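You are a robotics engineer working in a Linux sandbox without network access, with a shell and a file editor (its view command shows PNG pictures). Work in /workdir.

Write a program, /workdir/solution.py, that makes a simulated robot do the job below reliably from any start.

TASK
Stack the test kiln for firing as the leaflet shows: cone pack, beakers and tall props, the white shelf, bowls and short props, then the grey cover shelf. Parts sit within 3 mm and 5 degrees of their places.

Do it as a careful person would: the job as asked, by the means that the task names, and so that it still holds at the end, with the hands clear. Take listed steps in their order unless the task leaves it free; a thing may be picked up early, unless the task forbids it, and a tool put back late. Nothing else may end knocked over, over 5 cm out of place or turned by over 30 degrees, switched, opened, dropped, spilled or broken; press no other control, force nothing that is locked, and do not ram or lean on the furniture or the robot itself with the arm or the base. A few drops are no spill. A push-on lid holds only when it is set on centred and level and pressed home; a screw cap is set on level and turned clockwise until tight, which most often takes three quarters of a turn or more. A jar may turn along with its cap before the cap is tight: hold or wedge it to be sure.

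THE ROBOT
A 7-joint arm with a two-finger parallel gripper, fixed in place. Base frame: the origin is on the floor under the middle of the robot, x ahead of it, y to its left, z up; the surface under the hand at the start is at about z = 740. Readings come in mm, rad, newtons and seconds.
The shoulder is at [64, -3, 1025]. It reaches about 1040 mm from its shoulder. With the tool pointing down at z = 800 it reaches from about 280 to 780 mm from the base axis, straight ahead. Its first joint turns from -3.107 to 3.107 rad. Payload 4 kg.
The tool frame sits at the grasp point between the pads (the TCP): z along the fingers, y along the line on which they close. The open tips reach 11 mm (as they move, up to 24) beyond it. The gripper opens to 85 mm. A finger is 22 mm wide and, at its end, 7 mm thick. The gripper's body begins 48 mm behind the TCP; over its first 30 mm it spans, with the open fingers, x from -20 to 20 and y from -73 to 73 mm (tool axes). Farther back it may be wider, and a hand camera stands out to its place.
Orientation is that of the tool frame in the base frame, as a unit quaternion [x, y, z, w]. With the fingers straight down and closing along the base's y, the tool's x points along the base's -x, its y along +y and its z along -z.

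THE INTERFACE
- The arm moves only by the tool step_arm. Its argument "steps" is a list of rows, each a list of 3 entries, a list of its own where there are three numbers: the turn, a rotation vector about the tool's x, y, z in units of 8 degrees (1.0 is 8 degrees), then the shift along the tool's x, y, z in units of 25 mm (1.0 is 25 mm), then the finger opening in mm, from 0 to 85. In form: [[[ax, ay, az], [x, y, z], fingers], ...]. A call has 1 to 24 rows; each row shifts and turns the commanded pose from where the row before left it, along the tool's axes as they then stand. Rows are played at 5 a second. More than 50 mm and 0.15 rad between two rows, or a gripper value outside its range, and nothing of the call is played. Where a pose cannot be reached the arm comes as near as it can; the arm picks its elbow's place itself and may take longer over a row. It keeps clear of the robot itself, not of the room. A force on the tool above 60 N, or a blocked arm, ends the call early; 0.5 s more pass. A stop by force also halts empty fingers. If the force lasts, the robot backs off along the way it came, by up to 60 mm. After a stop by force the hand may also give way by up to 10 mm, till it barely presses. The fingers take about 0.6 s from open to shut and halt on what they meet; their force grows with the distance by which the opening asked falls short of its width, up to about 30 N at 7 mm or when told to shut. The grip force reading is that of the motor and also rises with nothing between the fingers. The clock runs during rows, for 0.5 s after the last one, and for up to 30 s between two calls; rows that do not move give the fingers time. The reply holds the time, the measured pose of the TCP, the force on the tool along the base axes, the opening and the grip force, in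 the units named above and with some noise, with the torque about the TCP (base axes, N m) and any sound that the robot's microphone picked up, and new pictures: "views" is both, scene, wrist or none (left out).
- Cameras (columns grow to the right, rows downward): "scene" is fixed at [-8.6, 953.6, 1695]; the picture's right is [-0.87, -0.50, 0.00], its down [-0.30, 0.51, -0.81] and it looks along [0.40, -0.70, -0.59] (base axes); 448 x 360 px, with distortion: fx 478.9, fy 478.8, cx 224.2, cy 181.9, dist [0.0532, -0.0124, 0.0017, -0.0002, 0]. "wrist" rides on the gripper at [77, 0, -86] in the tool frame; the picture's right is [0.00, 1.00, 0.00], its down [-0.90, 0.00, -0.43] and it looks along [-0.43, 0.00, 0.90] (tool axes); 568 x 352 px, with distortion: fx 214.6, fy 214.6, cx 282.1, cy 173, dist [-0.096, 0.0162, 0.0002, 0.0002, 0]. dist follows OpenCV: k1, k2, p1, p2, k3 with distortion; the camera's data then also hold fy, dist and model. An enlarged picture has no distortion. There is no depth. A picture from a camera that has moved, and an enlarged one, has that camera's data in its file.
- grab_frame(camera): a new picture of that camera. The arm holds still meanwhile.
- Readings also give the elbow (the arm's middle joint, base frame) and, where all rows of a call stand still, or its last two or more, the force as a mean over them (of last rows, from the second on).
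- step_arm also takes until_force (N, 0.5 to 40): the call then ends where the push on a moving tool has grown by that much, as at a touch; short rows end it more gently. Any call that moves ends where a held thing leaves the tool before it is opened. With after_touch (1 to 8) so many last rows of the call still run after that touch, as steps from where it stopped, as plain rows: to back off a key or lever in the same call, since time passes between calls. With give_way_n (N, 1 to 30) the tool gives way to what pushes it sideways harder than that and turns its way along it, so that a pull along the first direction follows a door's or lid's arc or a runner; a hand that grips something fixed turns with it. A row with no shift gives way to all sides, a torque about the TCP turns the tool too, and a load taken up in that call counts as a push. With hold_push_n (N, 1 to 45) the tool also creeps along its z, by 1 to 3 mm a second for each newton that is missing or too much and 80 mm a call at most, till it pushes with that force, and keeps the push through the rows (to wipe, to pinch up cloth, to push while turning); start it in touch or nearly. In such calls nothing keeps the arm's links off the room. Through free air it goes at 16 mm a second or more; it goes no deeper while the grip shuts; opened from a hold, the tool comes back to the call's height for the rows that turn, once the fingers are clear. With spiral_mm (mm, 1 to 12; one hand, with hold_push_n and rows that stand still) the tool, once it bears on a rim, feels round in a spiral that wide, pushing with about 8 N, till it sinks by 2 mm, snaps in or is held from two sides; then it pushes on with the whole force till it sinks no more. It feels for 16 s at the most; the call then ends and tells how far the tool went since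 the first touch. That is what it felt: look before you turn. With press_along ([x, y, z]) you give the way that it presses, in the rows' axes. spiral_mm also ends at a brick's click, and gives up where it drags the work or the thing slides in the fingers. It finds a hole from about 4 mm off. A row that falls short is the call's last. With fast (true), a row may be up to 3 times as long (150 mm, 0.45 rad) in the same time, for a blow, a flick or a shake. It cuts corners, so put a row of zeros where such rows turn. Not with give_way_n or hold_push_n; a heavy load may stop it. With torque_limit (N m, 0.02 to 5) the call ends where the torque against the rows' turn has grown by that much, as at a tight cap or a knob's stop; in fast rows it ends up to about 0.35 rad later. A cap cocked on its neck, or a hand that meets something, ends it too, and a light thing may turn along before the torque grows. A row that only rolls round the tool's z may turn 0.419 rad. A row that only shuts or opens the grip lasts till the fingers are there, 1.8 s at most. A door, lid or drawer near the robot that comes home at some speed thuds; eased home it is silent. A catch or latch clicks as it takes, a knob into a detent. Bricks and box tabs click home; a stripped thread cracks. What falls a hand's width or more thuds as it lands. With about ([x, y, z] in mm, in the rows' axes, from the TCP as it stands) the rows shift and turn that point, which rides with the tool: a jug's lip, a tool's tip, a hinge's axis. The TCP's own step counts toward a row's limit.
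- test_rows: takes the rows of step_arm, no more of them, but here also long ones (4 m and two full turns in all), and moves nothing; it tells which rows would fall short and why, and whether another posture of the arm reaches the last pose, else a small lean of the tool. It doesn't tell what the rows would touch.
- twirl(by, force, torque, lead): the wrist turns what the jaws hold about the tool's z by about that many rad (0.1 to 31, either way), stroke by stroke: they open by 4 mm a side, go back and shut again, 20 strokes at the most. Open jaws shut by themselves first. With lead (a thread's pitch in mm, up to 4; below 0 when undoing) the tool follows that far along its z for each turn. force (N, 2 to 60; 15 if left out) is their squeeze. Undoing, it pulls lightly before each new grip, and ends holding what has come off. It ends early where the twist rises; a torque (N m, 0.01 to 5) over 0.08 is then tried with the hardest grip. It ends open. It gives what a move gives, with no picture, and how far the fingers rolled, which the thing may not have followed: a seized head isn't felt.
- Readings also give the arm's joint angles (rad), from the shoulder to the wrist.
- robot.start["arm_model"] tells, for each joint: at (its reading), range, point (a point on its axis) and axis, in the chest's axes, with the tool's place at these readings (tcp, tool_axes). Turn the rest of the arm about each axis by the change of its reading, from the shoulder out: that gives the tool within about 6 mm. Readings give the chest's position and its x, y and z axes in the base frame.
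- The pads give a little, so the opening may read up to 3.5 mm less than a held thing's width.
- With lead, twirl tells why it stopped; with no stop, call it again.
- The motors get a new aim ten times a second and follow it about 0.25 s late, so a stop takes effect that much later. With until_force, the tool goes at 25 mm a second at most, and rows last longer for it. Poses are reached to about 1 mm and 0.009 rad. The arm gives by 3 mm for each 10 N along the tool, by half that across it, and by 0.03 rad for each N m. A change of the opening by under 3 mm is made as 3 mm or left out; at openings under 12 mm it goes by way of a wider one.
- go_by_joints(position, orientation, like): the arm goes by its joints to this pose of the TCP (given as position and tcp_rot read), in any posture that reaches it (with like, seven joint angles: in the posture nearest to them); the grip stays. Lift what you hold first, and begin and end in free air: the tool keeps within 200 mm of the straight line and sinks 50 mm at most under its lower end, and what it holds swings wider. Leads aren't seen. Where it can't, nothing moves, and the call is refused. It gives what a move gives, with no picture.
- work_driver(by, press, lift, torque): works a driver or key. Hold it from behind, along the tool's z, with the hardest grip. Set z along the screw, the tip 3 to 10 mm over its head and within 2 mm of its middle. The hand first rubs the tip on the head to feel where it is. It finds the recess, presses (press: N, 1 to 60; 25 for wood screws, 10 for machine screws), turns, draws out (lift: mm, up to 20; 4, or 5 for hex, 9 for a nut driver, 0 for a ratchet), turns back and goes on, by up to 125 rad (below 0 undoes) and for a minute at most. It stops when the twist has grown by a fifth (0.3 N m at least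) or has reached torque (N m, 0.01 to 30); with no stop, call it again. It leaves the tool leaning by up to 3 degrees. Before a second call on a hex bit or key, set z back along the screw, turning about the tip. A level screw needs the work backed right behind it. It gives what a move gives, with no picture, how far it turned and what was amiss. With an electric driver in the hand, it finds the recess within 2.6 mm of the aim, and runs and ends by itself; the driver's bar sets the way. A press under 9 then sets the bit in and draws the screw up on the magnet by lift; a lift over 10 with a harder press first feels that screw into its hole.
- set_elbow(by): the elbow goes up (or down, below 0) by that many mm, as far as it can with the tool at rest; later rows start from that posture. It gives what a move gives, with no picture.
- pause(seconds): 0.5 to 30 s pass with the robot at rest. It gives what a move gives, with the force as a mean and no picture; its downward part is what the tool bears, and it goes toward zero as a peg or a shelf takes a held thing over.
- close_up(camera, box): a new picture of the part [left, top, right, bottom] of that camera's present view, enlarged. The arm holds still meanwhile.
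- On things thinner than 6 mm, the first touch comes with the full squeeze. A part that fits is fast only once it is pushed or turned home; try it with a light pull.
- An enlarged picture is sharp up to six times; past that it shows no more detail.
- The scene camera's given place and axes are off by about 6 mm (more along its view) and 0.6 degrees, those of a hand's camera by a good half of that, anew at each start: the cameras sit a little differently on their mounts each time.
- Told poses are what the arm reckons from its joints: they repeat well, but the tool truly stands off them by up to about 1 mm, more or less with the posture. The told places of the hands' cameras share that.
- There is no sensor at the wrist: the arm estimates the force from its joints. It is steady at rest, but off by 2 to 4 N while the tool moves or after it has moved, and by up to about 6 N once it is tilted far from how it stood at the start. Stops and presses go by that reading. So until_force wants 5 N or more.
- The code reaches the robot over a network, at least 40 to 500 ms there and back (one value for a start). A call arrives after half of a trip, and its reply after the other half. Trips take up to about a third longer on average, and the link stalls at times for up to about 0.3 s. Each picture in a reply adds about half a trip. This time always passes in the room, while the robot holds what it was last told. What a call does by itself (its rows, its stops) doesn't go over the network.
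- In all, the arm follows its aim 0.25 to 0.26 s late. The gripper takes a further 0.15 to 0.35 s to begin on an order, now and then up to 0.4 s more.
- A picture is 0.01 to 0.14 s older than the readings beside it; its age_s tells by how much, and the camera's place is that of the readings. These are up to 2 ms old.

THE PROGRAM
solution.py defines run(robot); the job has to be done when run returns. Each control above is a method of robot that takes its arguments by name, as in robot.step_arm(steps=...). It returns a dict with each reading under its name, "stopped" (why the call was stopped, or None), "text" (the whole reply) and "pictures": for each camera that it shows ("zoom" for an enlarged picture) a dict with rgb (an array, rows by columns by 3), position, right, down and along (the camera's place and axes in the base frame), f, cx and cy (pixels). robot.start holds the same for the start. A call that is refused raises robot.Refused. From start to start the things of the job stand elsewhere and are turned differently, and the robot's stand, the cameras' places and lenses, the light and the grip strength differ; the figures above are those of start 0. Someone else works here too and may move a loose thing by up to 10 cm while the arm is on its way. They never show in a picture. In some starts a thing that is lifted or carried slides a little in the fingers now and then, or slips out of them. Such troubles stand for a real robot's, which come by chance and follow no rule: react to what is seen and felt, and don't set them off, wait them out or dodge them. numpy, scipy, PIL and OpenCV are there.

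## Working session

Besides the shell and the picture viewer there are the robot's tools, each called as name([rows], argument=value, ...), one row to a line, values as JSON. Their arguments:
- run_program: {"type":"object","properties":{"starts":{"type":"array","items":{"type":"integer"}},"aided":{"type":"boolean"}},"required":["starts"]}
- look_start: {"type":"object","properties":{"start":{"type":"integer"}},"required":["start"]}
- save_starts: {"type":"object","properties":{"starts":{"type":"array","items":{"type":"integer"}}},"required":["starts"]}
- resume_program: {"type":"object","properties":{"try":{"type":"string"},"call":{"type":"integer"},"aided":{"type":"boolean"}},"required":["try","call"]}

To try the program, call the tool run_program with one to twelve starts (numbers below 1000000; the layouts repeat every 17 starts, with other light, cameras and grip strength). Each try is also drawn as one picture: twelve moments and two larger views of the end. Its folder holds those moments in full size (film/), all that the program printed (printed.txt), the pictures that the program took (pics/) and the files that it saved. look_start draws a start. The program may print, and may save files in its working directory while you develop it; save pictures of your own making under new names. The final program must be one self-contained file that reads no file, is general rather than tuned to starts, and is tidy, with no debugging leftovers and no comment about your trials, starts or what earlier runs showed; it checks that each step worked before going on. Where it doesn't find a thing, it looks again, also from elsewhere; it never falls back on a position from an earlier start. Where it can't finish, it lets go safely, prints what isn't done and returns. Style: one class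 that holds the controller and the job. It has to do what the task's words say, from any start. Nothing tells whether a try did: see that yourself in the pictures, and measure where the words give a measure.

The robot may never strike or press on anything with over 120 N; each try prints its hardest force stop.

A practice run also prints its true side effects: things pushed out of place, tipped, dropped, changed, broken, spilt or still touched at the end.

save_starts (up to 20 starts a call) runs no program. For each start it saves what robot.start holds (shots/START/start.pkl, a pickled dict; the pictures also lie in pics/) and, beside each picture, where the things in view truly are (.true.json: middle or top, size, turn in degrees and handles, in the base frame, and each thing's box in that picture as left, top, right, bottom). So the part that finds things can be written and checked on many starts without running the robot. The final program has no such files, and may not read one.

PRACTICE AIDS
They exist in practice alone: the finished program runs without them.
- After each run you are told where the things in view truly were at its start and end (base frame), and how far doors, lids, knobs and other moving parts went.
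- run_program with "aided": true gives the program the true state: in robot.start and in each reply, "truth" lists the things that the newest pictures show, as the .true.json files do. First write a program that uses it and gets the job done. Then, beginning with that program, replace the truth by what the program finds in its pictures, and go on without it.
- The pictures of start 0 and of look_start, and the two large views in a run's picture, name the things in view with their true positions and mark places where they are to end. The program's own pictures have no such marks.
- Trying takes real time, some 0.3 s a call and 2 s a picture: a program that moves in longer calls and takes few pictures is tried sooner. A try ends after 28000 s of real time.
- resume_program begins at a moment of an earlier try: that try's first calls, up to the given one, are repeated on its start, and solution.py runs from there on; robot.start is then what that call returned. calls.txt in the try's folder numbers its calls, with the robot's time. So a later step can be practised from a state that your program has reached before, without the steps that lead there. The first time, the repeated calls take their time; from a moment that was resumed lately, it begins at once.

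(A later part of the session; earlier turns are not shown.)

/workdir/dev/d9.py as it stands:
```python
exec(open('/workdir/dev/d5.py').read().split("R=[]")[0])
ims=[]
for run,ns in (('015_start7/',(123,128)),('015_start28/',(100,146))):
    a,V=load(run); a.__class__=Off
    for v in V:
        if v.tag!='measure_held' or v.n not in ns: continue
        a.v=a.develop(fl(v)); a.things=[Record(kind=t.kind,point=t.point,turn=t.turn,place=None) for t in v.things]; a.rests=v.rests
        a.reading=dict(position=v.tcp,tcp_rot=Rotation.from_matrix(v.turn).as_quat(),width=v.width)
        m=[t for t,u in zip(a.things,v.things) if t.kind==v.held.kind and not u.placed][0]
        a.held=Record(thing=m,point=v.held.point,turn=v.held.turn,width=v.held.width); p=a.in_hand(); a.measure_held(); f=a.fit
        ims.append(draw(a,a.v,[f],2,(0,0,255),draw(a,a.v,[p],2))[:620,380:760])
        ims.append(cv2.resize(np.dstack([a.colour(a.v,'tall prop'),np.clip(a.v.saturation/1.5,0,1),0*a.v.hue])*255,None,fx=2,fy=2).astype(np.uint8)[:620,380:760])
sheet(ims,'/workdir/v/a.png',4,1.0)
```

```bash
cd /workdir; sed -i "s/for run,ns in .*/for run,ns in (('015_start27\/',(162,)),('015_start13\/',(146,)),('015_start23\/',(131,44))):/; s/a.measure_held()/a.measure_held('prop' in m.kind); print(v.n,f'{a.fit.likeness:.2f}',a.fit.point-p.point)/" dev/d9.py; python3 dev/d9.py; grep -A3 "^  162 held" runs/015_start27/log.txt | cut -c1-160;  grep -B4 -A3 "^  626 held" runs/015_start27/log.txt | cut -c1-160; grep -B3 -A3 "^  44 held" runs/015_start23/log.txt | cut -c1-160
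```

```text
162 0.61 [0.74 1.08 4.33]
146 0.74 [ 0.52 -0.86 -1.64]
44 0.85 [0.88 1.02 1.33]
131 0.68 [-0.3   0.95 -1.18]
  162 held measure_held tall prop like 0.81/0.0 moved [-0.2  1.3 -0.6] turned [ 0.2 -0.1  0.1] | fit-true [-0.3  0.8 -0.2] tilt 1 yaw 13.0
  163 down off [-0.6 -0.3 -0.3] F=[0.0, 0.7, 0.8] hand [-10.2  -0.2  14.7] J3=0.04
  166 update carry tall prop like 0.83/0.9 moved [ 0.4 -0.5  0. ] turned [0. 0. 0.] | fit-true [-0.3  1.   0.6] tilt 0 yaw 13.0
166 t=326.4 CARRY tall prop [587.6 -94.4 740.6] tilt 0 yaw 0 -> [ 602.3 -212.7  800.6] tilt 0
  616 update check_stack blue beaker like 0.62/0.4 moved [0.4 0.3 0. ] turned [0. 0. 0.] | fit-true [1.  1.8 0.6] tilt 0 yaw -137.0
616 t=1134.7 CARRY grey shelf [ 713.1 -510.4  770.6] tilt 0 yaw 19 -> [ 641.5 -278.4  933.6] tilt 0
  619 update approach grey shelf like 0.89/0.8 moved [-1.3 -0.2  0. ] turned [ 0.   0.  -0.1] | fit-true [-0.2  2.3  0.6] tilt 0 yaw -71.0
  622 shut w=16.0 hand [-41.    0.1  20.1] F=[1.6, 0.8, -3.8]
  626 held measure_held grey shelf like 0.77/0.0 moved [-1.3  3.2  6.3] turned [-0.4 -0.2  0.1] | fit-true [ 0.3  1.5 -0.6] tilt 1 yaw -90.0
  627 down off [ 0.1 -0.4 -0.1] F=[0.5, -0.5, -4.6] hand [-60.   -0.1  19.4] J3=0.536
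  630 update carry grey shelf like 0.74/0.8 moved [-0.1  0.6  0. ] turned [ 0.  -0.   0.1] | fit-true [-0.6  2.2  0.6] tilt 0 yaw -90.0
  637 update check_stack white shelf like 0.84/1.1 moved [-0.4 -0.1  0. ] turned [-0.  -0.   2.1] | fit-true [0.1 1.5 1.1] tilt 0 yaw -90.0
34 t=67.6 CARRY cone pack [ 567.6 -230.2  739.9] tilt 0 yaw 29 -> [640.9  70.7 799.9] tilt 0
  37 update approach cone pack like 0.91/1.0 moved [-0.  -0.1  0. ] turned [0.  0.  0.2] | fit-true [ 0.6  0.7 -0.1] tilt 0 yaw 29.0
  40 shut w=19.9 hand [29.4  0.2  0.1] F=[1.9, -0.5, 1.7]
  44 held measure_held cone pack like 0.87/0.0 moved [0.9 1.  1.3] turned [-0.9  0.2  0.6] | fit-true [0.7 0.3 1.9] tilt 0 yaw -90.0
  47 down off [ 0.9 -0.1  1.6] F=[0.4, 0.7, 7.3] hand [-90.7   0.4  -0.7] J3=0.257
  50 update carry cone pack like 0.87/1.0 moved [0.6 0.8 0. ] turned [ 0.   0.  -0.7] | fit-true [ 0.5  0.5 -0.1] tilt 0 yaw -91.0
50 t=96.8 CARRY blue beaker [594.5 377.5 739.9] tilt 0 yaw 0 -> [576.9  70.7 799.9] tilt 0
```

View /workdir/v/a.png

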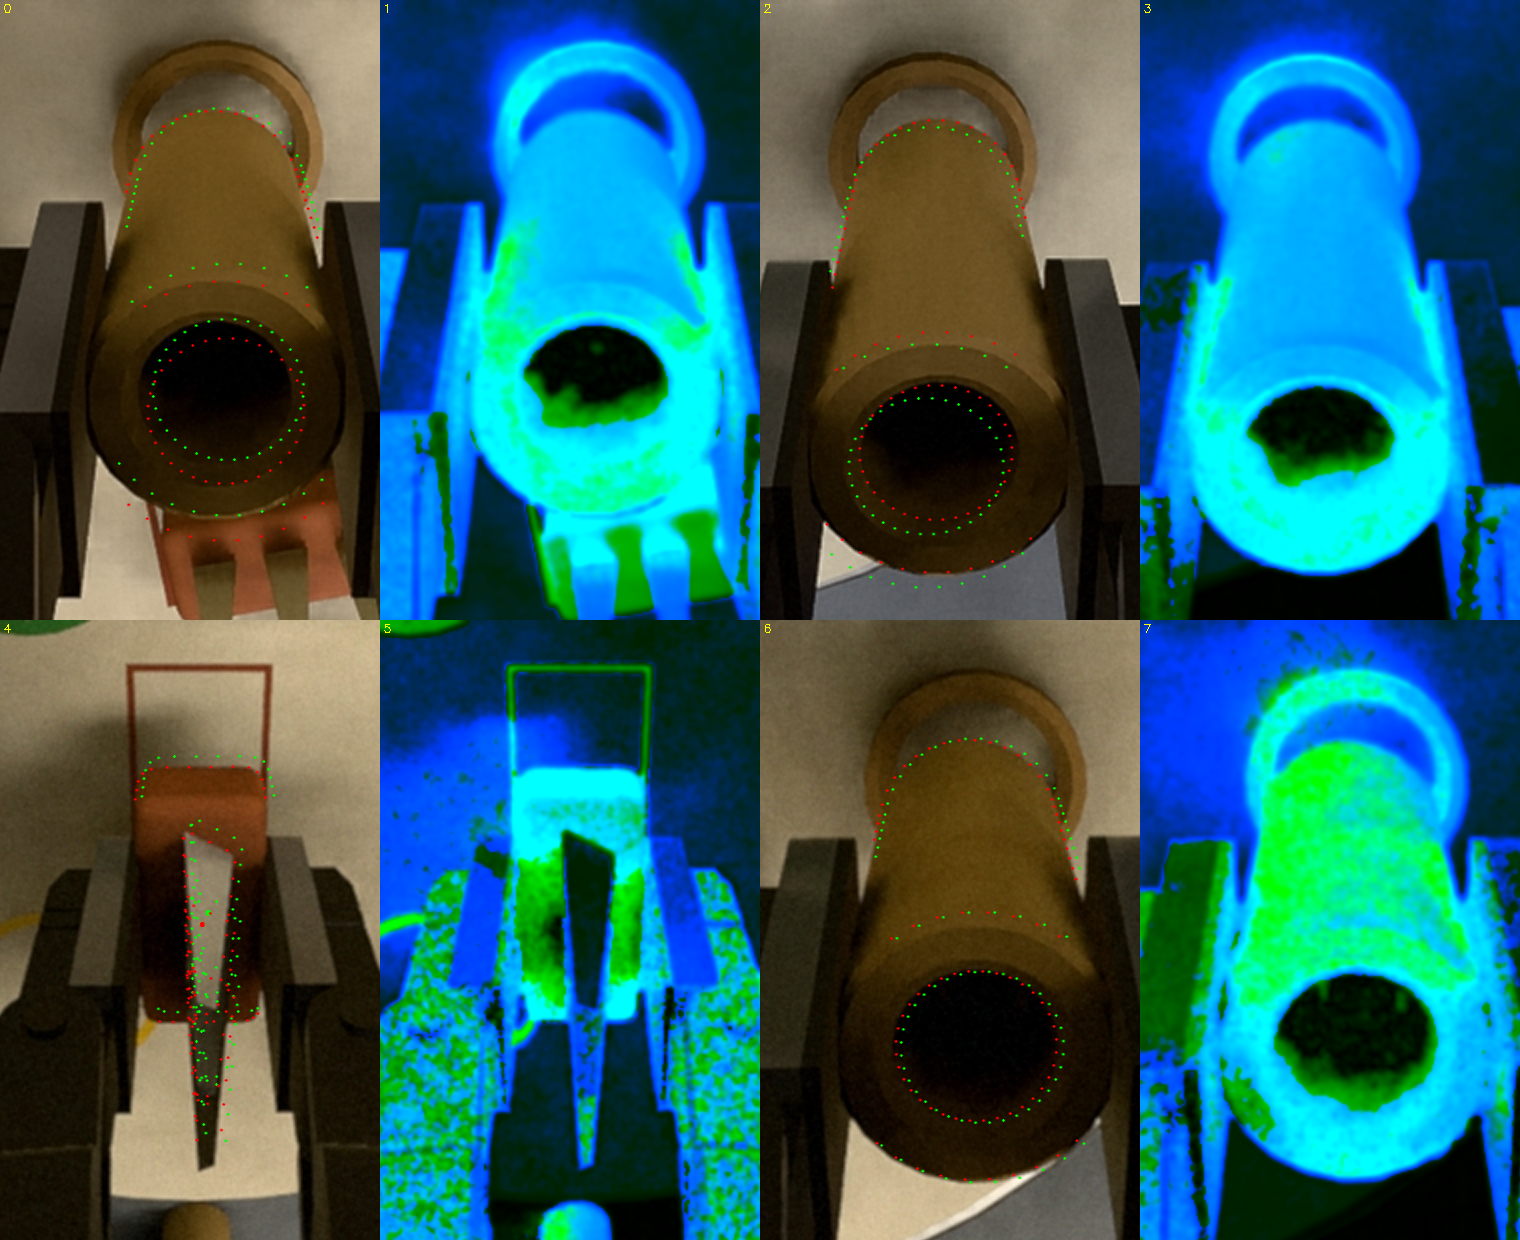

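```bash
cd /workdir; wc -l dev/core.py dev/see.py dev/job.py dev/spy.py; cat dev/core.py
```

```text
  529 dev/core.py
  321 dev/see.py
  474 dev/job.py
   46 dev/spy.py
 1370 total
"""Stacks the test kiln for firing. Lengths are in mm, angles in rad."""
from types import SimpleNamespace as Record

import cv2
import numpy as np
from scipy.ndimage import gaussian_filter1d
from scipy.optimize import least_squares
from scipy.spatial.transform import Rotation

DEG = np.pi / 180
UP = np.array([0.0, 0.0, 1.0])
FINGERS_DOWN = np.diag([1.0, -1.0, -1.0])
THIRDS = np.array([0, 120, 240]) * DEG

TABLE_Z = 740.0
TABLE_FRONT, TABLE_BACK, TABLE_HALF = 440.0, 300.0, 685.0
KILN_HEIGHT, KILN_RADIUS = 60.0, 131.0
COLLAR_CIRCLE, COLLAR_RADIUS, COLLAR_HEIGHT = 76.0, 18.5, 7.0
BEAKER_CIRCLE, BOWL_CIRCLE = 64.0, 68.6
BEAKER_RING = 22.4
BEAKER_PLACES = {"blue beaker": 180 * DEG, "yellow beaker": 60 * DEG, "green beaker": -60 * DEG}
SHELF_HOLE, SPOKE_WIDTH, REST_HEIGHT, REST_RADIUS = 42.2, 16.0, 30.0, 60.0
PACK_SIZE, PACK_EDGE = np.array([44.0, 20.0, 13.3]), 3.2
CONE_PLACES, CONE_PROFILE = (-13, 0, 13), [(5.1, 13.3), (1.5, 45.8)]
LEAFLET_FOOT, LEAFLET_SLANT, LEAFLET_SPAN = 225.0, 33 * DEG, 280.0
# Upright cylinders (x, y, top, radius) in the kiln's frame: its body, collars and feet, its hood and the hood's handle.
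FIXTURES = np.array([(0, 0, 0, KILN_RADIUS)]
                    + [(COLLAR_CIRCLE * np.cos(a), COLLAR_CIRCLE * np.sin(a), COLLAR_HEIGHT, COLLAR_RADIUS) for a in THIRDS]
                    + [(x, y, 6 - KILN_HEIGHT, 18) for x in (-105, 105) for y in (-105, 105)]
                    + [(260, -540, 192, 141)] + [(107, y, 120, 22) for y in (-570, -550, -530, -510)])

# A profile is a list of (radius, height). A colour is a range of hue in degrees and a least saturation.
BEAKER = dict(shape="round", height=58.0, radius=23.0, hold=13.0,
              profile=[(18, 0), (20.8, 11), (23, 58), (19.2, 58)])
PROP = dict(shape="round", radius=13.0, hold=14.0, colour=(60, 78, 0.2))
SHELF = dict(shape="shelf", height=9.0, radius=95.0, colour=None)
KINDS = {
    "cone pack": Record(shape="pack", height=46.0, radius=24.0, colour=(43, 68, 0.2)),
    "blue beaker": Record(colour=(195, 255, 0.1), **BEAKER),
    "yellow beaker": Record(colour=(76, 100, 0.2), **BEAKER),
    "green beaker": Record(colour=(105, 180, 0.07), **BEAKER),
    "tall prop": Record(height=74.0, profile=[(7.3, 1.8), (13, 0.8), (13, 72.6), (7.3, 72.2)], **PROP),
    "white shelf": Record(**SHELF),
    "bowl": Record(shape="round", height=32.0, radius=23.0, hold=10.0, colour=(15, 55, 0.17),
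                   profile=[(15.1, 0), (21.9, 11.6), (23, 32), (19.3, 32)]),
    "short prop": Record(height=50.0, profile=[(7.3, 1.8), (13, 0.8), (13, 48.6), (7.3, 48.2)], **PROP),
    "grey shelf": Record(**SHELF),
}
PARTS = (["cone pack", *BEAKER_PLACES] + ["tall prop"] * 3 + ["white shelf"]
         + ["bowl"] * 3 + ["short prop"] * 3 + ["grey shelf"])
GOOD_FIT = 0.6
# Rounds of camera places over the table, in the kiln's frame: (x, y) and the height.
SURVEYS = [([(-110, -300), (-110, 0), (-110, 280), (110, 230), (110, 0), (110, -270)], 330),
           ([(40, -470), (-200, -440), (-220, -150), (-220, 150), (-200, 440), (40, 450), (150, 130), (150, -130)], 300)]


class KilnStacker:
    """Controller and job. A hand pose is (x, y, z, yaw, roll, lean): the hand camera
    stands out toward yaw, and lean swings the fingertips toward that side."""

    def __init__(self, robot):
        self.robot = robot
        self.reading = robot.start
        self.opening = 85.0
        self.held = None
        self.things = []
        self.rests = []
        self.places = []
        self.kiln = None
        self.table = TABLE_Z
        self.mount = np.zeros(6)
        self.cast = np.zeros(2)
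        self.models = {name: self.edge_model(kind) for name, kind in KINDS.items()}
        model = robot.start["arm_model"]
        joints = np.array(model["point"])
        self.shoulder = np.array([*joints[0, :2], joints[1, 2]]) + robot.start["chest position"]
        self.upper_arm = np.linalg.norm(joints[3] - joints[1])
        self.forearm = np.linalg.norm(joints[5] - joints[3])
        self.hand_length = np.linalg.norm(model["tcp"] - joints[5])
        self.lens = robot.start["pictures"]["wrist"]
        turn = self.measured_turn()
        self.eye = (self.lens["position"] - np.array(self.reading["position"])) @ turn
        self.eye_axes = self.picture_axes(self.lens) @ turn

    # ---- geometry ----

    @staticmethod
    def wrap(angle):
        return (angle + np.pi) % (2 * np.pi) - np.pi

    @staticmethod
    def heading(angle):
        return np.stack([np.cos(angle), np.sin(angle), np.zeros_like(angle)], -1)

    @staticmethod
    def spin(angle):
        return Rotation.from_rotvec(angle * UP).as_matrix()

    @staticmethod
    def turn_of(pose):
        return Rotation.from_euler("ZXY", np.asarray(pose)[..., 3:] * [1, 1, -1]).as_matrix() @ FINGERS_DOWN

    def azimuth(self, point):
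        return np.arctan2(point[..., 1] - self.shoulder[1], point[..., 0] - self.shoulder[0])

    def pose_of(self, point, turn):
        outward = self.azimuth(point)
        yaw = outward + self.wrap(np.arctan2(turn[..., 0, 1], -turn[..., 1, 1]) - outward)
        roll, lean = np.arcsin(np.clip(-turn[..., 2, 1], -1, 1)), np.arctan2(turn[..., 2, 0], -turn[..., 2, 2])
        return np.concatenate([point, np.stack([yaw, roll, lean], -1)], -1)

    def measured_turn(self):
        return Rotation.from_quat(self.reading["tcp_rot"]).as_matrix()

    def pose(self):
        return self.pose_of(np.array(self.reading["position"]), self.measured_turn())

    @staticmethod
    def raised(pose, by):
        return pose + np.array([0, 0, by, 0, 0, 0])

    # ---- what the arm reaches and what the hand would touch ----

    def wrist(self, poses):
        return poses[..., :3] - self.hand_length * self.turn_of(poses)[..., 2] - self.shoulder

    def stretch(self, load):
        """The least and the greatest distance from shoulder to wrist; a shelf is too heavy for a straight arm."""
        heavy = load is not None and KINDS[load.kind].shape == "shelf"
        return 275.0, self.upper_arm + self.forearm - (27 if heavy else 7)

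    def reachable(self, poses, load=None):
        """Whether the arm takes these poses with its elbow up and its joints off their stops."""
        turn, wrist = self.turn_of(poses), self.wrist(poses)
        least, most = self.stretch(load)
        span = np.linalg.norm(wrist, axis=-1)
        outward = self.heading(np.arctan2(wrist[..., 1], wrist[..., 0]))
        dip = np.arccos(np.clip((span**2 + self.forearm**2 - self.upper_arm**2) / (2 * span * self.forearm), -1, 1))
        pitch = (np.arcsin(wrist[..., 2] / span) - dip)[..., None]
        forearm = np.cos(pitch) * outward + np.sin(pitch) * UP
        bend = np.arccos(np.clip((forearm * turn[..., 2]).sum(-1), -1, 1))
        hinge = np.cross(forearm, turn[..., 2]) / np.maximum(np.sin(bend), 1e-6)[..., None]
        return ((span > least - 1) & (span < most + 1) & (bend > 0.3) & (bend < 1.95)
                & ((hinge * np.cross(UP, outward)).sum(-1) > -0.2)
                & ((hinge * turn[..., 1]).sum(-1) < 0.87))

    def within_reach(self, poses):
        """The poses, shifted level toward or away from the shoulder as far as the arm's length demands."""
        wrist = self.wrist(poses)
        flat = np.linalg.norm(wrist[..., :2], axis=-1)
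        low, high = (np.sqrt(np.maximum(span**2 - wrist[..., 2] ** 2, 0)) for span in self.stretch(self.held and self.held.thing))
        poses = poses.copy()
        poses[..., :2] += wrist[..., :2] * (np.clip(flat, low, high) / flat - 1)[..., None]
        return poses

    @staticmethod
    def tip(opening):
        """How far the fingertips reach beyond the TCP: they swing on links of 57.5 mm."""
        return np.sqrt(57.5**2 - (opening / 2 - 5.7) ** 2) - 33.0

    def hand_shape(self, opening):
        """Balls (x, y, z, radius) in the tool frame that cover the hand and the wrist."""
        tip, gap = self.tip(opening), opening / 2
        half = [(x, gap + y, tip - back, 0) for back in (0, 9, 18, 27, 36)
                for x, y in ((-11, 0), (11, 0), (-11, 7.5), (11, 7.5),
                             (-7, 7.5 + back / 4.5), (0, 7.5 + back / 4.5), (7, 7.5 + back / 4.5))]
        half += [(x, gap + y, tip - back, 8) for x in (-12, 0, 12) for y, back in ((8, 45), (17, 47), (25, 51))]
        half += [(x, y, z, 10) for x in (-7, 7)
                 for y, z in np.linspace((gap + 25, tip - 51), (50 + gap / 3, -88), 4)[1:]]
        half += [(x, y, -58, 10) for x in (-10, 10) for y in (8, 24)]
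        half += [(-48, 11, z, 18) for z in (-92, -115)] + [(62, y, -155, 28) for y in (10, 28)]
        half = np.array(half, float)
        middle = [(0, 0, -100, 40), (83, 0, -98, 25), (58, 0, -115, 18)]
        middle += [(0, 0, z, 49) for z in (-140, -180, -220, -260, -310)]
        return np.vstack([half, half * [1, -1, 1, 1], middle])

    def outline(self, thing):
        """Balls (x, y, z, radius) in the thing's own frame that cover it."""
        kind = KINDS[thing.kind]
        if kind.shape == "pack":
            return np.array([(x, 0, 6, 13) for x in (-13, 0, 13)]
                            + [(x, 0, z, 5) for x in (-13, 0, 13) for z in (22, 32, 42)], float)
        if kind.shape == "shelf":
            rim = self.heading(np.arange(0, 360, 10) * DEG)
            return np.vstack([np.column_stack([rim * r + UP, np.full(len(rim), 8)]) for r in (88, 62, 35)])
        rim = self.heading(np.arange(0, 360, 30) * DEG) * (kind.radius - 3)
        return np.vstack([np.column_stack([rim + z * UP, np.full(len(rim), 3)])
                          for z in np.linspace(3, kind.height - 3, 4)])

    def obstacles(self, without=None):
        """Upright cylinders (x, y, top, radius, bottom) for all that stands on the table."""
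        if self.kiln is None:
            return np.array([[0.0, 0.0, self.table, 0.0, 0.0]])
        posts = [(*(self.kiln.point + self.kiln.turn @ post[:3]), post[3], 0) for post in FIXTURES]
        posts += [(*rest, 0) for rest in self.rests]
        return np.array(posts + [post for thing in self.things if thing is not without for post in self.cylinders(thing)])

    def cylinders(self, thing):
        kind = KINDS[thing.kind]
        if kind.shape == "pack" or not self.upright(thing):
            balls = self.outline(thing)
            middles = balls[:, :3] @ thing.turn.T + thing.point
            return [(x, y, z + radius, radius, z - radius) for (x, y, z), radius in zip(middles, balls[:, 3])]
        top = thing.point[2] + kind.height
        collars = thing.point + COLLAR_CIRCLE * self.heading(THIRDS) @ thing.turn.T
        return [(*thing.point[:2], top, kind.radius, thing.point[2])] + [
            (x, y, top + COLLAR_HEIGHT, COLLAR_RADIUS, top) for x, y, _ in collars if thing.kind == "white shelf"]

    def carried(self, poses, balls):
        return np.einsum("nij,kj->nki", self.turn_of(poses), balls[:, :3]) + poses[:, None, :3]

    def lowest(self, poses, balls):
        return (self.carried(poses, balls)[..., 2] - balls[:, 3]).min(1)

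    def clearance(self, poses, balls, without=None, ground=-np.inf):
        """For each pose, the least distance between the balls that ride on the tool and all that rises above the ground."""
        posts = self.obstacles(without).astype(np.float32)
        points = self.carried(poses, balls)
        x, y, z = np.moveaxis(points.astype(np.float32), -1, 0)
        gap = np.full_like(z, 1e3)
        if self.kiln is not None:
            behind = (points - self.kiln.point) @ self.kiln.turn
            board = (LEAFLET_FOOT - behind[..., 0]) * np.cos(LEAFLET_SLANT) + (z - self.table) * np.sin(LEAFLET_SLANT)
            gap = np.maximum(board, abs(behind[..., 1]) - LEAFLET_SPAN)
        for px, py, top, radius, _ in posts[posts[:, 2] > ground + 2.5]:
            beside, above = np.hypot(x - px, y - py) - radius, z - top
            gap = np.minimum(gap, np.where((beside > 0) & (above > 0), np.hypot(beside, above), np.maximum(beside, above)))
        return (gap - balls[:, 3]).min(1)

    def moving_shape(self):
        balls = self.hand_shape(self.opening if self.held is None else self.held.width)
        if self.held is None:
            return balls
        load = self.outline(self.held.thing)
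        load[:, :3] = load[:, :3] @ self.held.turn.T + self.held.point
        return np.vstack([balls, load])

    # ---- moving ----

    def play(self, poses, **options):
        """Plays the poses as rows; tells whether all of them ran."""
        for first in range(0, len(poses), 24):
            point, turn = np.array(self.reading["position"]), self.measured_turn()
            rows = []
            for pose in poses[first:first + 24]:
                goal = self.turn_of(pose)
                swing = Rotation.from_matrix(turn.T @ goal).as_rotvec() / (8 * DEG)
                rows.append([swing.tolist(), (turn.T @ (pose[:3] - point) / 25).tolist(), float(self.opening)])
                point, turn = pose[:3], goal
            self.reading = self.robot.step_arm(steps=rows, **options)
            if self.reading["stopped"]:
                return False
        return True

    def pace(self, path, step):
        """Poses along the path, one for each row, that start and end gently and rest at the end."""
        legs = np.diff(path, axis=0)
        rows = np.maximum(np.linalg.norm(legs[:, :3], axis=1) / step, np.linalg.norm(legs[:, 3:], axis=1) / 0.125)
        along = np.concatenate([[0], np.cumsum(rows + 1e-9)])
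        count = int(np.ceil(along[-1])) + 1
        strides = np.minimum(np.minimum(np.arange(1, count + 1), np.arange(count, 0, -1)) / 2, 1)
        marks = np.concatenate([np.cumsum(strides) / strides.sum(), [1, 1]]) * along[-1]
        return np.column_stack([np.interp(marks, along, column) for column in path.T])

    def straight(self, goal, step=25.0, **options):
        path = self.within_reach(np.linspace(self.pose(), goal, 12))
        path[0], path[-1] = self.pose(), goal
        return self.play(self.pace(path, step), **options)

    def settle(self, goal):
        for _ in range(2):
            error = self.pose() - goal
            if np.linalg.norm(error[:3]) < 1.0 and np.linalg.norm(error[3:]) < 0.012:
                break
            if np.linalg.norm(error[:3]) > 15 or not self.play(np.array([goal + error / 3] * 3)):
                return False
        return np.linalg.norm(self.pose()[:3] - goal[:3]) < 3

    def route(self, goal):
        """A path to the goal: up, round the shoulder at the lowest height that clears everything, and down."""
        start, balls = self.pose(), self.moving_shape()
        without = self.held and self.held.thing
        across = np.linspace(start, goal, 30)
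        ends = np.array([start[:2], goal[:2]]) - self.shoulder[:2]
        reach = np.linspace(*np.linalg.norm(ends, axis=1), 30)
        bearing = np.linspace(*np.arctan2(ends[:, 1], ends[:, 0]), 30)
        across[:, :2] = self.shoulder[:2] + reach[:, None] * self.heading(bearing)[:, :2]
        slope = across[:, 2].copy()
        ceiling = np.full(len(across), self.table + KINDS["tall prop"].height)
        for thing in self.on_kiln():
            over = np.linalg.norm(across[:, :2] - self.kiln.point[:2], axis=1) < KILN_RADIUS + 40
            ceiling = np.maximum(ceiling, self.span(thing)[1] * over * (thing is not without))
        for height in np.arange(slope.min(), slope.max() + 400, 10):
            across[:, 2] = np.maximum(slope, height)
            poses = self.within_reach(across)
            if ((self.lowest(poses, balls) - ceiling).min() > 12
                    and self.clearance(poses, balls, without).min() > (27 if self.held else 18)):
                break
        path = self.within_reach(np.vstack([np.linspace(start, across[0], 8), across, np.linspace(across[-1], goal, 8)]))
        path[0], path[-1] = start, goal
        return path

    def travel(self, goal):
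        """Goes to the goal over all that stands in the way; tells whether the hand got there."""
        for attempt in range(3):
            if self.held and not self.holds():
                return False
            if attempt == 2:
                self.unfold()
            elif abs(self.reading["joint angles"][2]) > 0.8:
                self.reading = self.robot.set_elbow(by=300)
            arrived = self.play(self.pace(self.route(goal), 32.0 if self.held else 44.0))
            if arrived and self.near(self.pose(), goal, 10, 0.08):
                return not self.held or self.holds()
        return False

    def near(self, pose, other, shift, turn):
        return np.linalg.norm(pose[:3] - other[:3]) < shift and np.linalg.norm(self.wrap(pose[3:] - other[3:])) < turn

    def descend(self, goal, height):
        """Lines up at this height over the goal and goes down to it, or until the hand meets something."""
        path = np.array([self.pose(), self.raised(goal, height), goal])
        return self.play(self.pace(path, 5.0), until_force=12) and self.settle(goal)

    def rise(self, by, step=10.0):
        return self.straight(self.within_reach(self.raised(self.pose(), by)), step)

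    def holds(self):
        return self.reading["width"] > self.held.width - 6

    def fingers(self, opening):
        self.opening = opening
        self.reading = self.robot.step_arm(steps=[[[0, 0, 0], [0, 0, 0], float(opening)]] * 3)

    def unfold(self):
        """Takes the arm, high over the table, to its plain posture: elbow up, camera outward."""
        start = self.pose()
        self.rise(max(0, self.table + 400 - start[2]), 40)
        outward = float(np.clip(self.azimuth(start), -0.5, 0.5))
        goal = np.array([*(self.shoulder + 460 * self.heading(outward))[:2], self.table + 440, outward, 0, 0])
        self.reading = self.robot.go_by_joints(
            position=goal[:3].tolist(), orientation=Rotation.from_matrix(self.turn_of(goal)).as_quat().tolist(),
            like=[outward, 0.3, 0.0, 1.2, 0.0, 1.6, 0.0])

    # ---- the hand camera ----

    @staticmethod
    def picture_axes(picture):
        left, _, right = np.linalg.svd([picture["right"], picture["down"], picture["along"]])
        return left @ right

    def eye_pose(self, eye, yaw, lean, roll=0.0):
        """The hand pose that puts the camera at eye."""
        pose = np.array([*eye, yaw, roll, lean])
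        pose[:3] -= self.turn_of(pose) @ self.eye
        return self.within_reach(pose)

    def look(self, points=None):
        """A picture from where the hand stands, enlarged on these points if there are any."""
        height, width = self.lens["rgb"].shape[:2]
        box = [0, 0, width, height]
        if points is not None:
            local = ((points - self.reading["position"]) @ self.measured_turn() - self.eye) @ self.eye_axes.T
            flat = local[:, :2] / np.maximum(local[:, 2:], 20)
            flat /= 1 - self.lens["dist"][0] * (flat**2).sum(1, keepdims=True)
            pixels = flat * self.lens["f"] + [self.lens["cx"], self.lens["cy"]]
            low = np.clip(pixels.min(0) - 6, 0, [width - 60, height - 40])
            box = [*low, *np.clip(pixels.max(0) + 6, low + [60, 40], [width, height])]
        reply = self.robot.close_up(camera="wrist", box=[int(edge) for edge in box])
        picture = reply["pictures"]["zoom"]
        axes = self.picture_axes(picture)
        turn = axes.T @ self.eye_axes
        return self.develop(Record(rgb=picture["rgb"].astype(np.float32), eye=np.array(picture["position"]), axes=axes,
                                   f=picture["f"], middle=np.array([picture["cx"], picture["cy"]]),
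                                   tcp=np.array(self.reading["position"]), turn=turn, width=self.reading["width"]))

    def camera(self, view, mount=None):
        """Where the camera truly stood, and its axes."""
        mount = self.mount if mount is None else mount
        return view.eye + mount[:3] @ view.axes, Rotation.from_rotvec(mount[3:]).as_matrix() @ view.axes

    def project(self, view, points, mount=None):
        eye, axes = self.camera(view, mount)
        local = (points - eye) @ axes.T
        return local[..., :2] / np.maximum(local[..., 2:], 1) * view.f + view.middle

    @staticmethod
    def sample(image, pixels, outside=0.0):
        grid = pixels.astype(np.float32).reshape(-1, pixels.shape[-2], 2)
        values = cv2.remap(image, grid[..., 0], grid[..., 1], cv2.INTER_LINEAR, borderValue=(outside,) * 4)
        return values.reshape(pixels.shape[:-1] + image.shape[2:])

    def unhidden(self, view):
        """1 where the hand does not hide the picture."""
        mask = np.ones(view.rgb.shape[:2], np.float32)
        tip, gap = self.tip(view.width), view.width / 2
        blocks = [[(x, y, z) for x in (-24, 24) for y in (-80, 80) for z in (-46, -60)]]
        for side in (-1, 1):
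            blocks.append([(x, side * (gap + y), tip + z) for x in (-12.5, 12.5)
                           for y, z in ((-1.5, 1.5), (9, 1.5), (17, -38), (-1.5, -38))])
            blocks.append([(x, side * (gap + y), tip + z) for x in (-21, 21)
                           for y, z in ((0, -36), (30, -38), (38, -75), (-gap / 2, -75))])
        for block in blocks:
            corners = self.project(view, np.array(block) @ view.turn.T + view.tcp)
            cv2.fillConvexPoly(mask, cv2.convexHull(np.clip(corners, -9000, 9000).astype(np.int32)), 0)
        return mask

    def floor_plan(self, view, image, corner, size, z, cell):
        """The image as it falls on the level plane at z; rows run along x and columns along y."""
        x, y = np.meshgrid(*(corner[i] + np.arange(0, size[i], cell) for i in (0, 1)), indexing="ij")
        return self.sample(image, self.project(view, np.stack([x, y, np.full_like(x, z)], -1)))

    @staticmethod
    def ring_mean(plan, inner, outer, cell):
        """At each cell, the mean of the plan between two radii."""
        reach = int(np.ceil(outer / cell)) + 1
        radius = np.hypot(*np.mgrid[-reach:reach + 1, -reach:reach + 1]) * cell
        kernel = np.clip(np.minimum(radius - inner, outer - radius) / cell + 0.5, 0, 1).astype(np.float32)
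        return cv2.filter2D(plan, -1, kernel / kernel.sum(), borderType=cv2.BORDER_CONSTANT)

    def circle(self, radius, z=0.0, centre=(0, 0, 0), count=48):
        """Points on a level circle and the outward directions there."""
        outward = self.heading(np.arange(count) * 2 * np.pi / count)
        return centre + outward * radius + z * UP, outward

    # ---- the kiln ----

    def find_kiln(self, view):
        """The kiln floor, roughly: a pale, warm disc with a blue, a yellow and a green ring."""
        corner, size, cell = np.array([250.0, -900.0]), (800, 1800), 4.0
        floor = self.table + KILN_HEIGHT
        plan = self.floor_plan(view, view.rgb * view.clear[..., None], corner, size, floor, cell)
        pale = plan[..., :2].mean(-1) / np.median(plan[plan.min(-1) > 0])
        pale = np.clip((pale - 1.15) / 0.25, 0, 1).astype(np.float32)
        score = (np.minimum(self.ring_mean(pale, -9, 45, cell), self.ring_mean(pale, 98, 122, cell))
                 - self.ring_mean(pale, 136, 160, cell))
        if score.max() < 0.5:
            return None
        return np.array([*(corner + cell * np.array(np.unravel_index(score.argmax(), score.shape))), floor])

    def orient_kiln(self, view, centre):
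        """The floor's pose from its three painted rings."""
        cell, corner = 1.0, centre[:2] - 130
        plan = np.log(self.floor_plan(view, view.rgb, corner, (260, 260), centre[2], cell) + 8)
        tints = {"blue beaker": plan[..., 2] - plan[..., 0], "green beaker": plan[..., 1] - plan[..., 0],
                 "yellow beaker": plan[..., 0] - plan[..., 2]}
        scores = {}
        for name, tint in tints.items():
            beside = np.maximum(self.ring_mean(tint, 14, 18, cell), self.ring_mean(tint, 27, 31, cell))
            scores[name] = cv2.dilate(self.ring_mean(tint, 20.5, 24.5, cell) - beside, np.ones((3, 3)))
        yaws = np.arange(0, 360, 1.5) * DEG
        shifts = np.mgrid[-24:25, -24:25].reshape(2, -1).T
        total = []
        for name, bearing in BEAKER_PLACES.items():
            cells = np.rint(130 + shifts + BEAKER_CIRCLE * self.heading(yaws + bearing)[:, None, :2]).astype(int)
            total.append(np.sqrt(np.maximum(scores[name][cells[..., 0], cells[..., 1]], 0)))
        total = np.mean(total, 0) + np.min(total, 0)
        yaw, shift = np.unravel_index(total.argmax(), total.shape)
        if total.max() < 0.4:
            return None
        return Record(point=centre + [*shifts[shift], 0], turn=self.spin(yaws[yaw]))

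    def painted_rings(self, view, reach):
        """Points of the kiln's painted rings: in the kiln's frame, the way across there, and the pixels."""
        rings = [self.circle(BEAKER_RING, 0, self.heading(a) * BEAKER_CIRCLE) for a in BEAKER_PLACES.values()]
        points, across = (np.vstack(part) for part in zip(*rings))
        offsets = np.arange(-reach, reach + 0.1, 0.2)
        lines = (points[:, None] + offsets[:, None] * across[:, None]) @ self.kiln.turn.T + self.kiln.point
        pixels = self.project(view, lines)
        colours = self.sample(view.rgb, pixels)
        paint = np.linalg.norm(colours - np.median(colours, 1, keepdims=True), axis=-1)
        weights = np.maximum(paint - paint.max(1, keepdims=True) / 2, 0)
        good = ((self.sample(view.clear, pixels).min(1) > 0.9) & (paint.max(1) > 20)
                & ((weights > 0).sum(1) < 26))
        found = (weights[good, :, None] * pixels[good]).sum(1) / weights[good].sum(1)[:, None]
        return points[good], across[good], found

    def calibrate(self, views):
        """Fits the kiln's pose and the way the camera sits on its mount to the painted rings in all views."""
        values = np.array([*self.mount, *self.kiln.point, Rotation.from_matrix(self.kiln.turn).as_rotvec()[2]])
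        for reach in (12, 9, 6, 6):
            marks = [self.painted_rings(view, reach) for view in views]
            if sum(len(mark[0]) > 40 for mark in marks) < 3:
                return False

            def misfit(x):
                errors = [x[:3] / 25, x[3:6] * 25, [(x[8] - TABLE_Z - KILN_HEIGHT) / 25]]
                for view, (points, across, pixels) in zip(views, marks):
                    eye, axes = self.camera(view, x[:6])
                    rays = np.column_stack([(pixels - view.middle) / view.f, np.ones(len(pixels))]) @ axes
                    seen = (eye + rays * ((x[8] - eye[2]) / rays[:, 2:]) - x[6:9]) @ self.spin(x[9])
                    errors.append((np.linalg.norm(seen - points + BEAKER_RING * across, axis=1) - BEAKER_RING) / 3)
                return np.concatenate(errors)

            fit = least_squares(misfit, values, loss="soft_l1", f_scale=0.15, x_scale="jac")
            values = fit.x
            self.mount = values[:6]
            self.kiln = Record(point=values[6:9], turn=self.spin(values[9]))
        self.table = values[8] - KILN_HEIGHT
        return 3 * np.median(abs(fit.fun)) < 0.5

    def measure_kiln(self):
        """Finds the kiln and calibrates the camera on it."""
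        for side in (0, -250, 250, -450, 450):
            eye = np.array([self.shoulder[0] + 520, self.pose()[1] * 0.5 + side, self.table + 560])
            self.travel(self.eye_pose(eye, 0.0, 18 * DEG))
            overview = self.look()
            centre = self.find_kiln(overview)
            if centre is None:
                continue
            rim = self.circle(110, 0, centre)[0]
            views = []
            outward = self.azimuth(centre)
            for shift, height, yaw, lean in ((0, 250, 0, 22), (130, 270, 0, 15), (-130, 270, 0, 15), (0, 240, -95, 8),
                                             (0, 210, 0, 0), (0, 240, 95, 8), (0, 200, 0, 38)):
                yaw, lean = outward + yaw * DEG, lean * DEG
                slant = np.tan(21 * DEG - lean) * self.heading(yaw)
                eye = centre + height * (UP + slant) + shift * self.heading(outward + np.pi / 2)
                self.travel(self.eye_pose(eye, yaw, lean))
                views.append(self.look(rim))
            self.kiln = self.orient_kiln(views[0], centre)
            if self.kiln is not None and self.calibrate(views):
                table = self.project(overview, np.vstack([self.circle(r, -KILN_HEIGHT, centre)[0] for r in (170, 200, 230)]))
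                self.cast = np.median(self.chroma(self.sample(overview.rgb, table)[self.sample(overview.clear, table) > 0.9]), 0)
                return True
            self.kiln, self.mount, self.table = None, np.zeros(6), TABLE_Z
        return False

    #SEE
```

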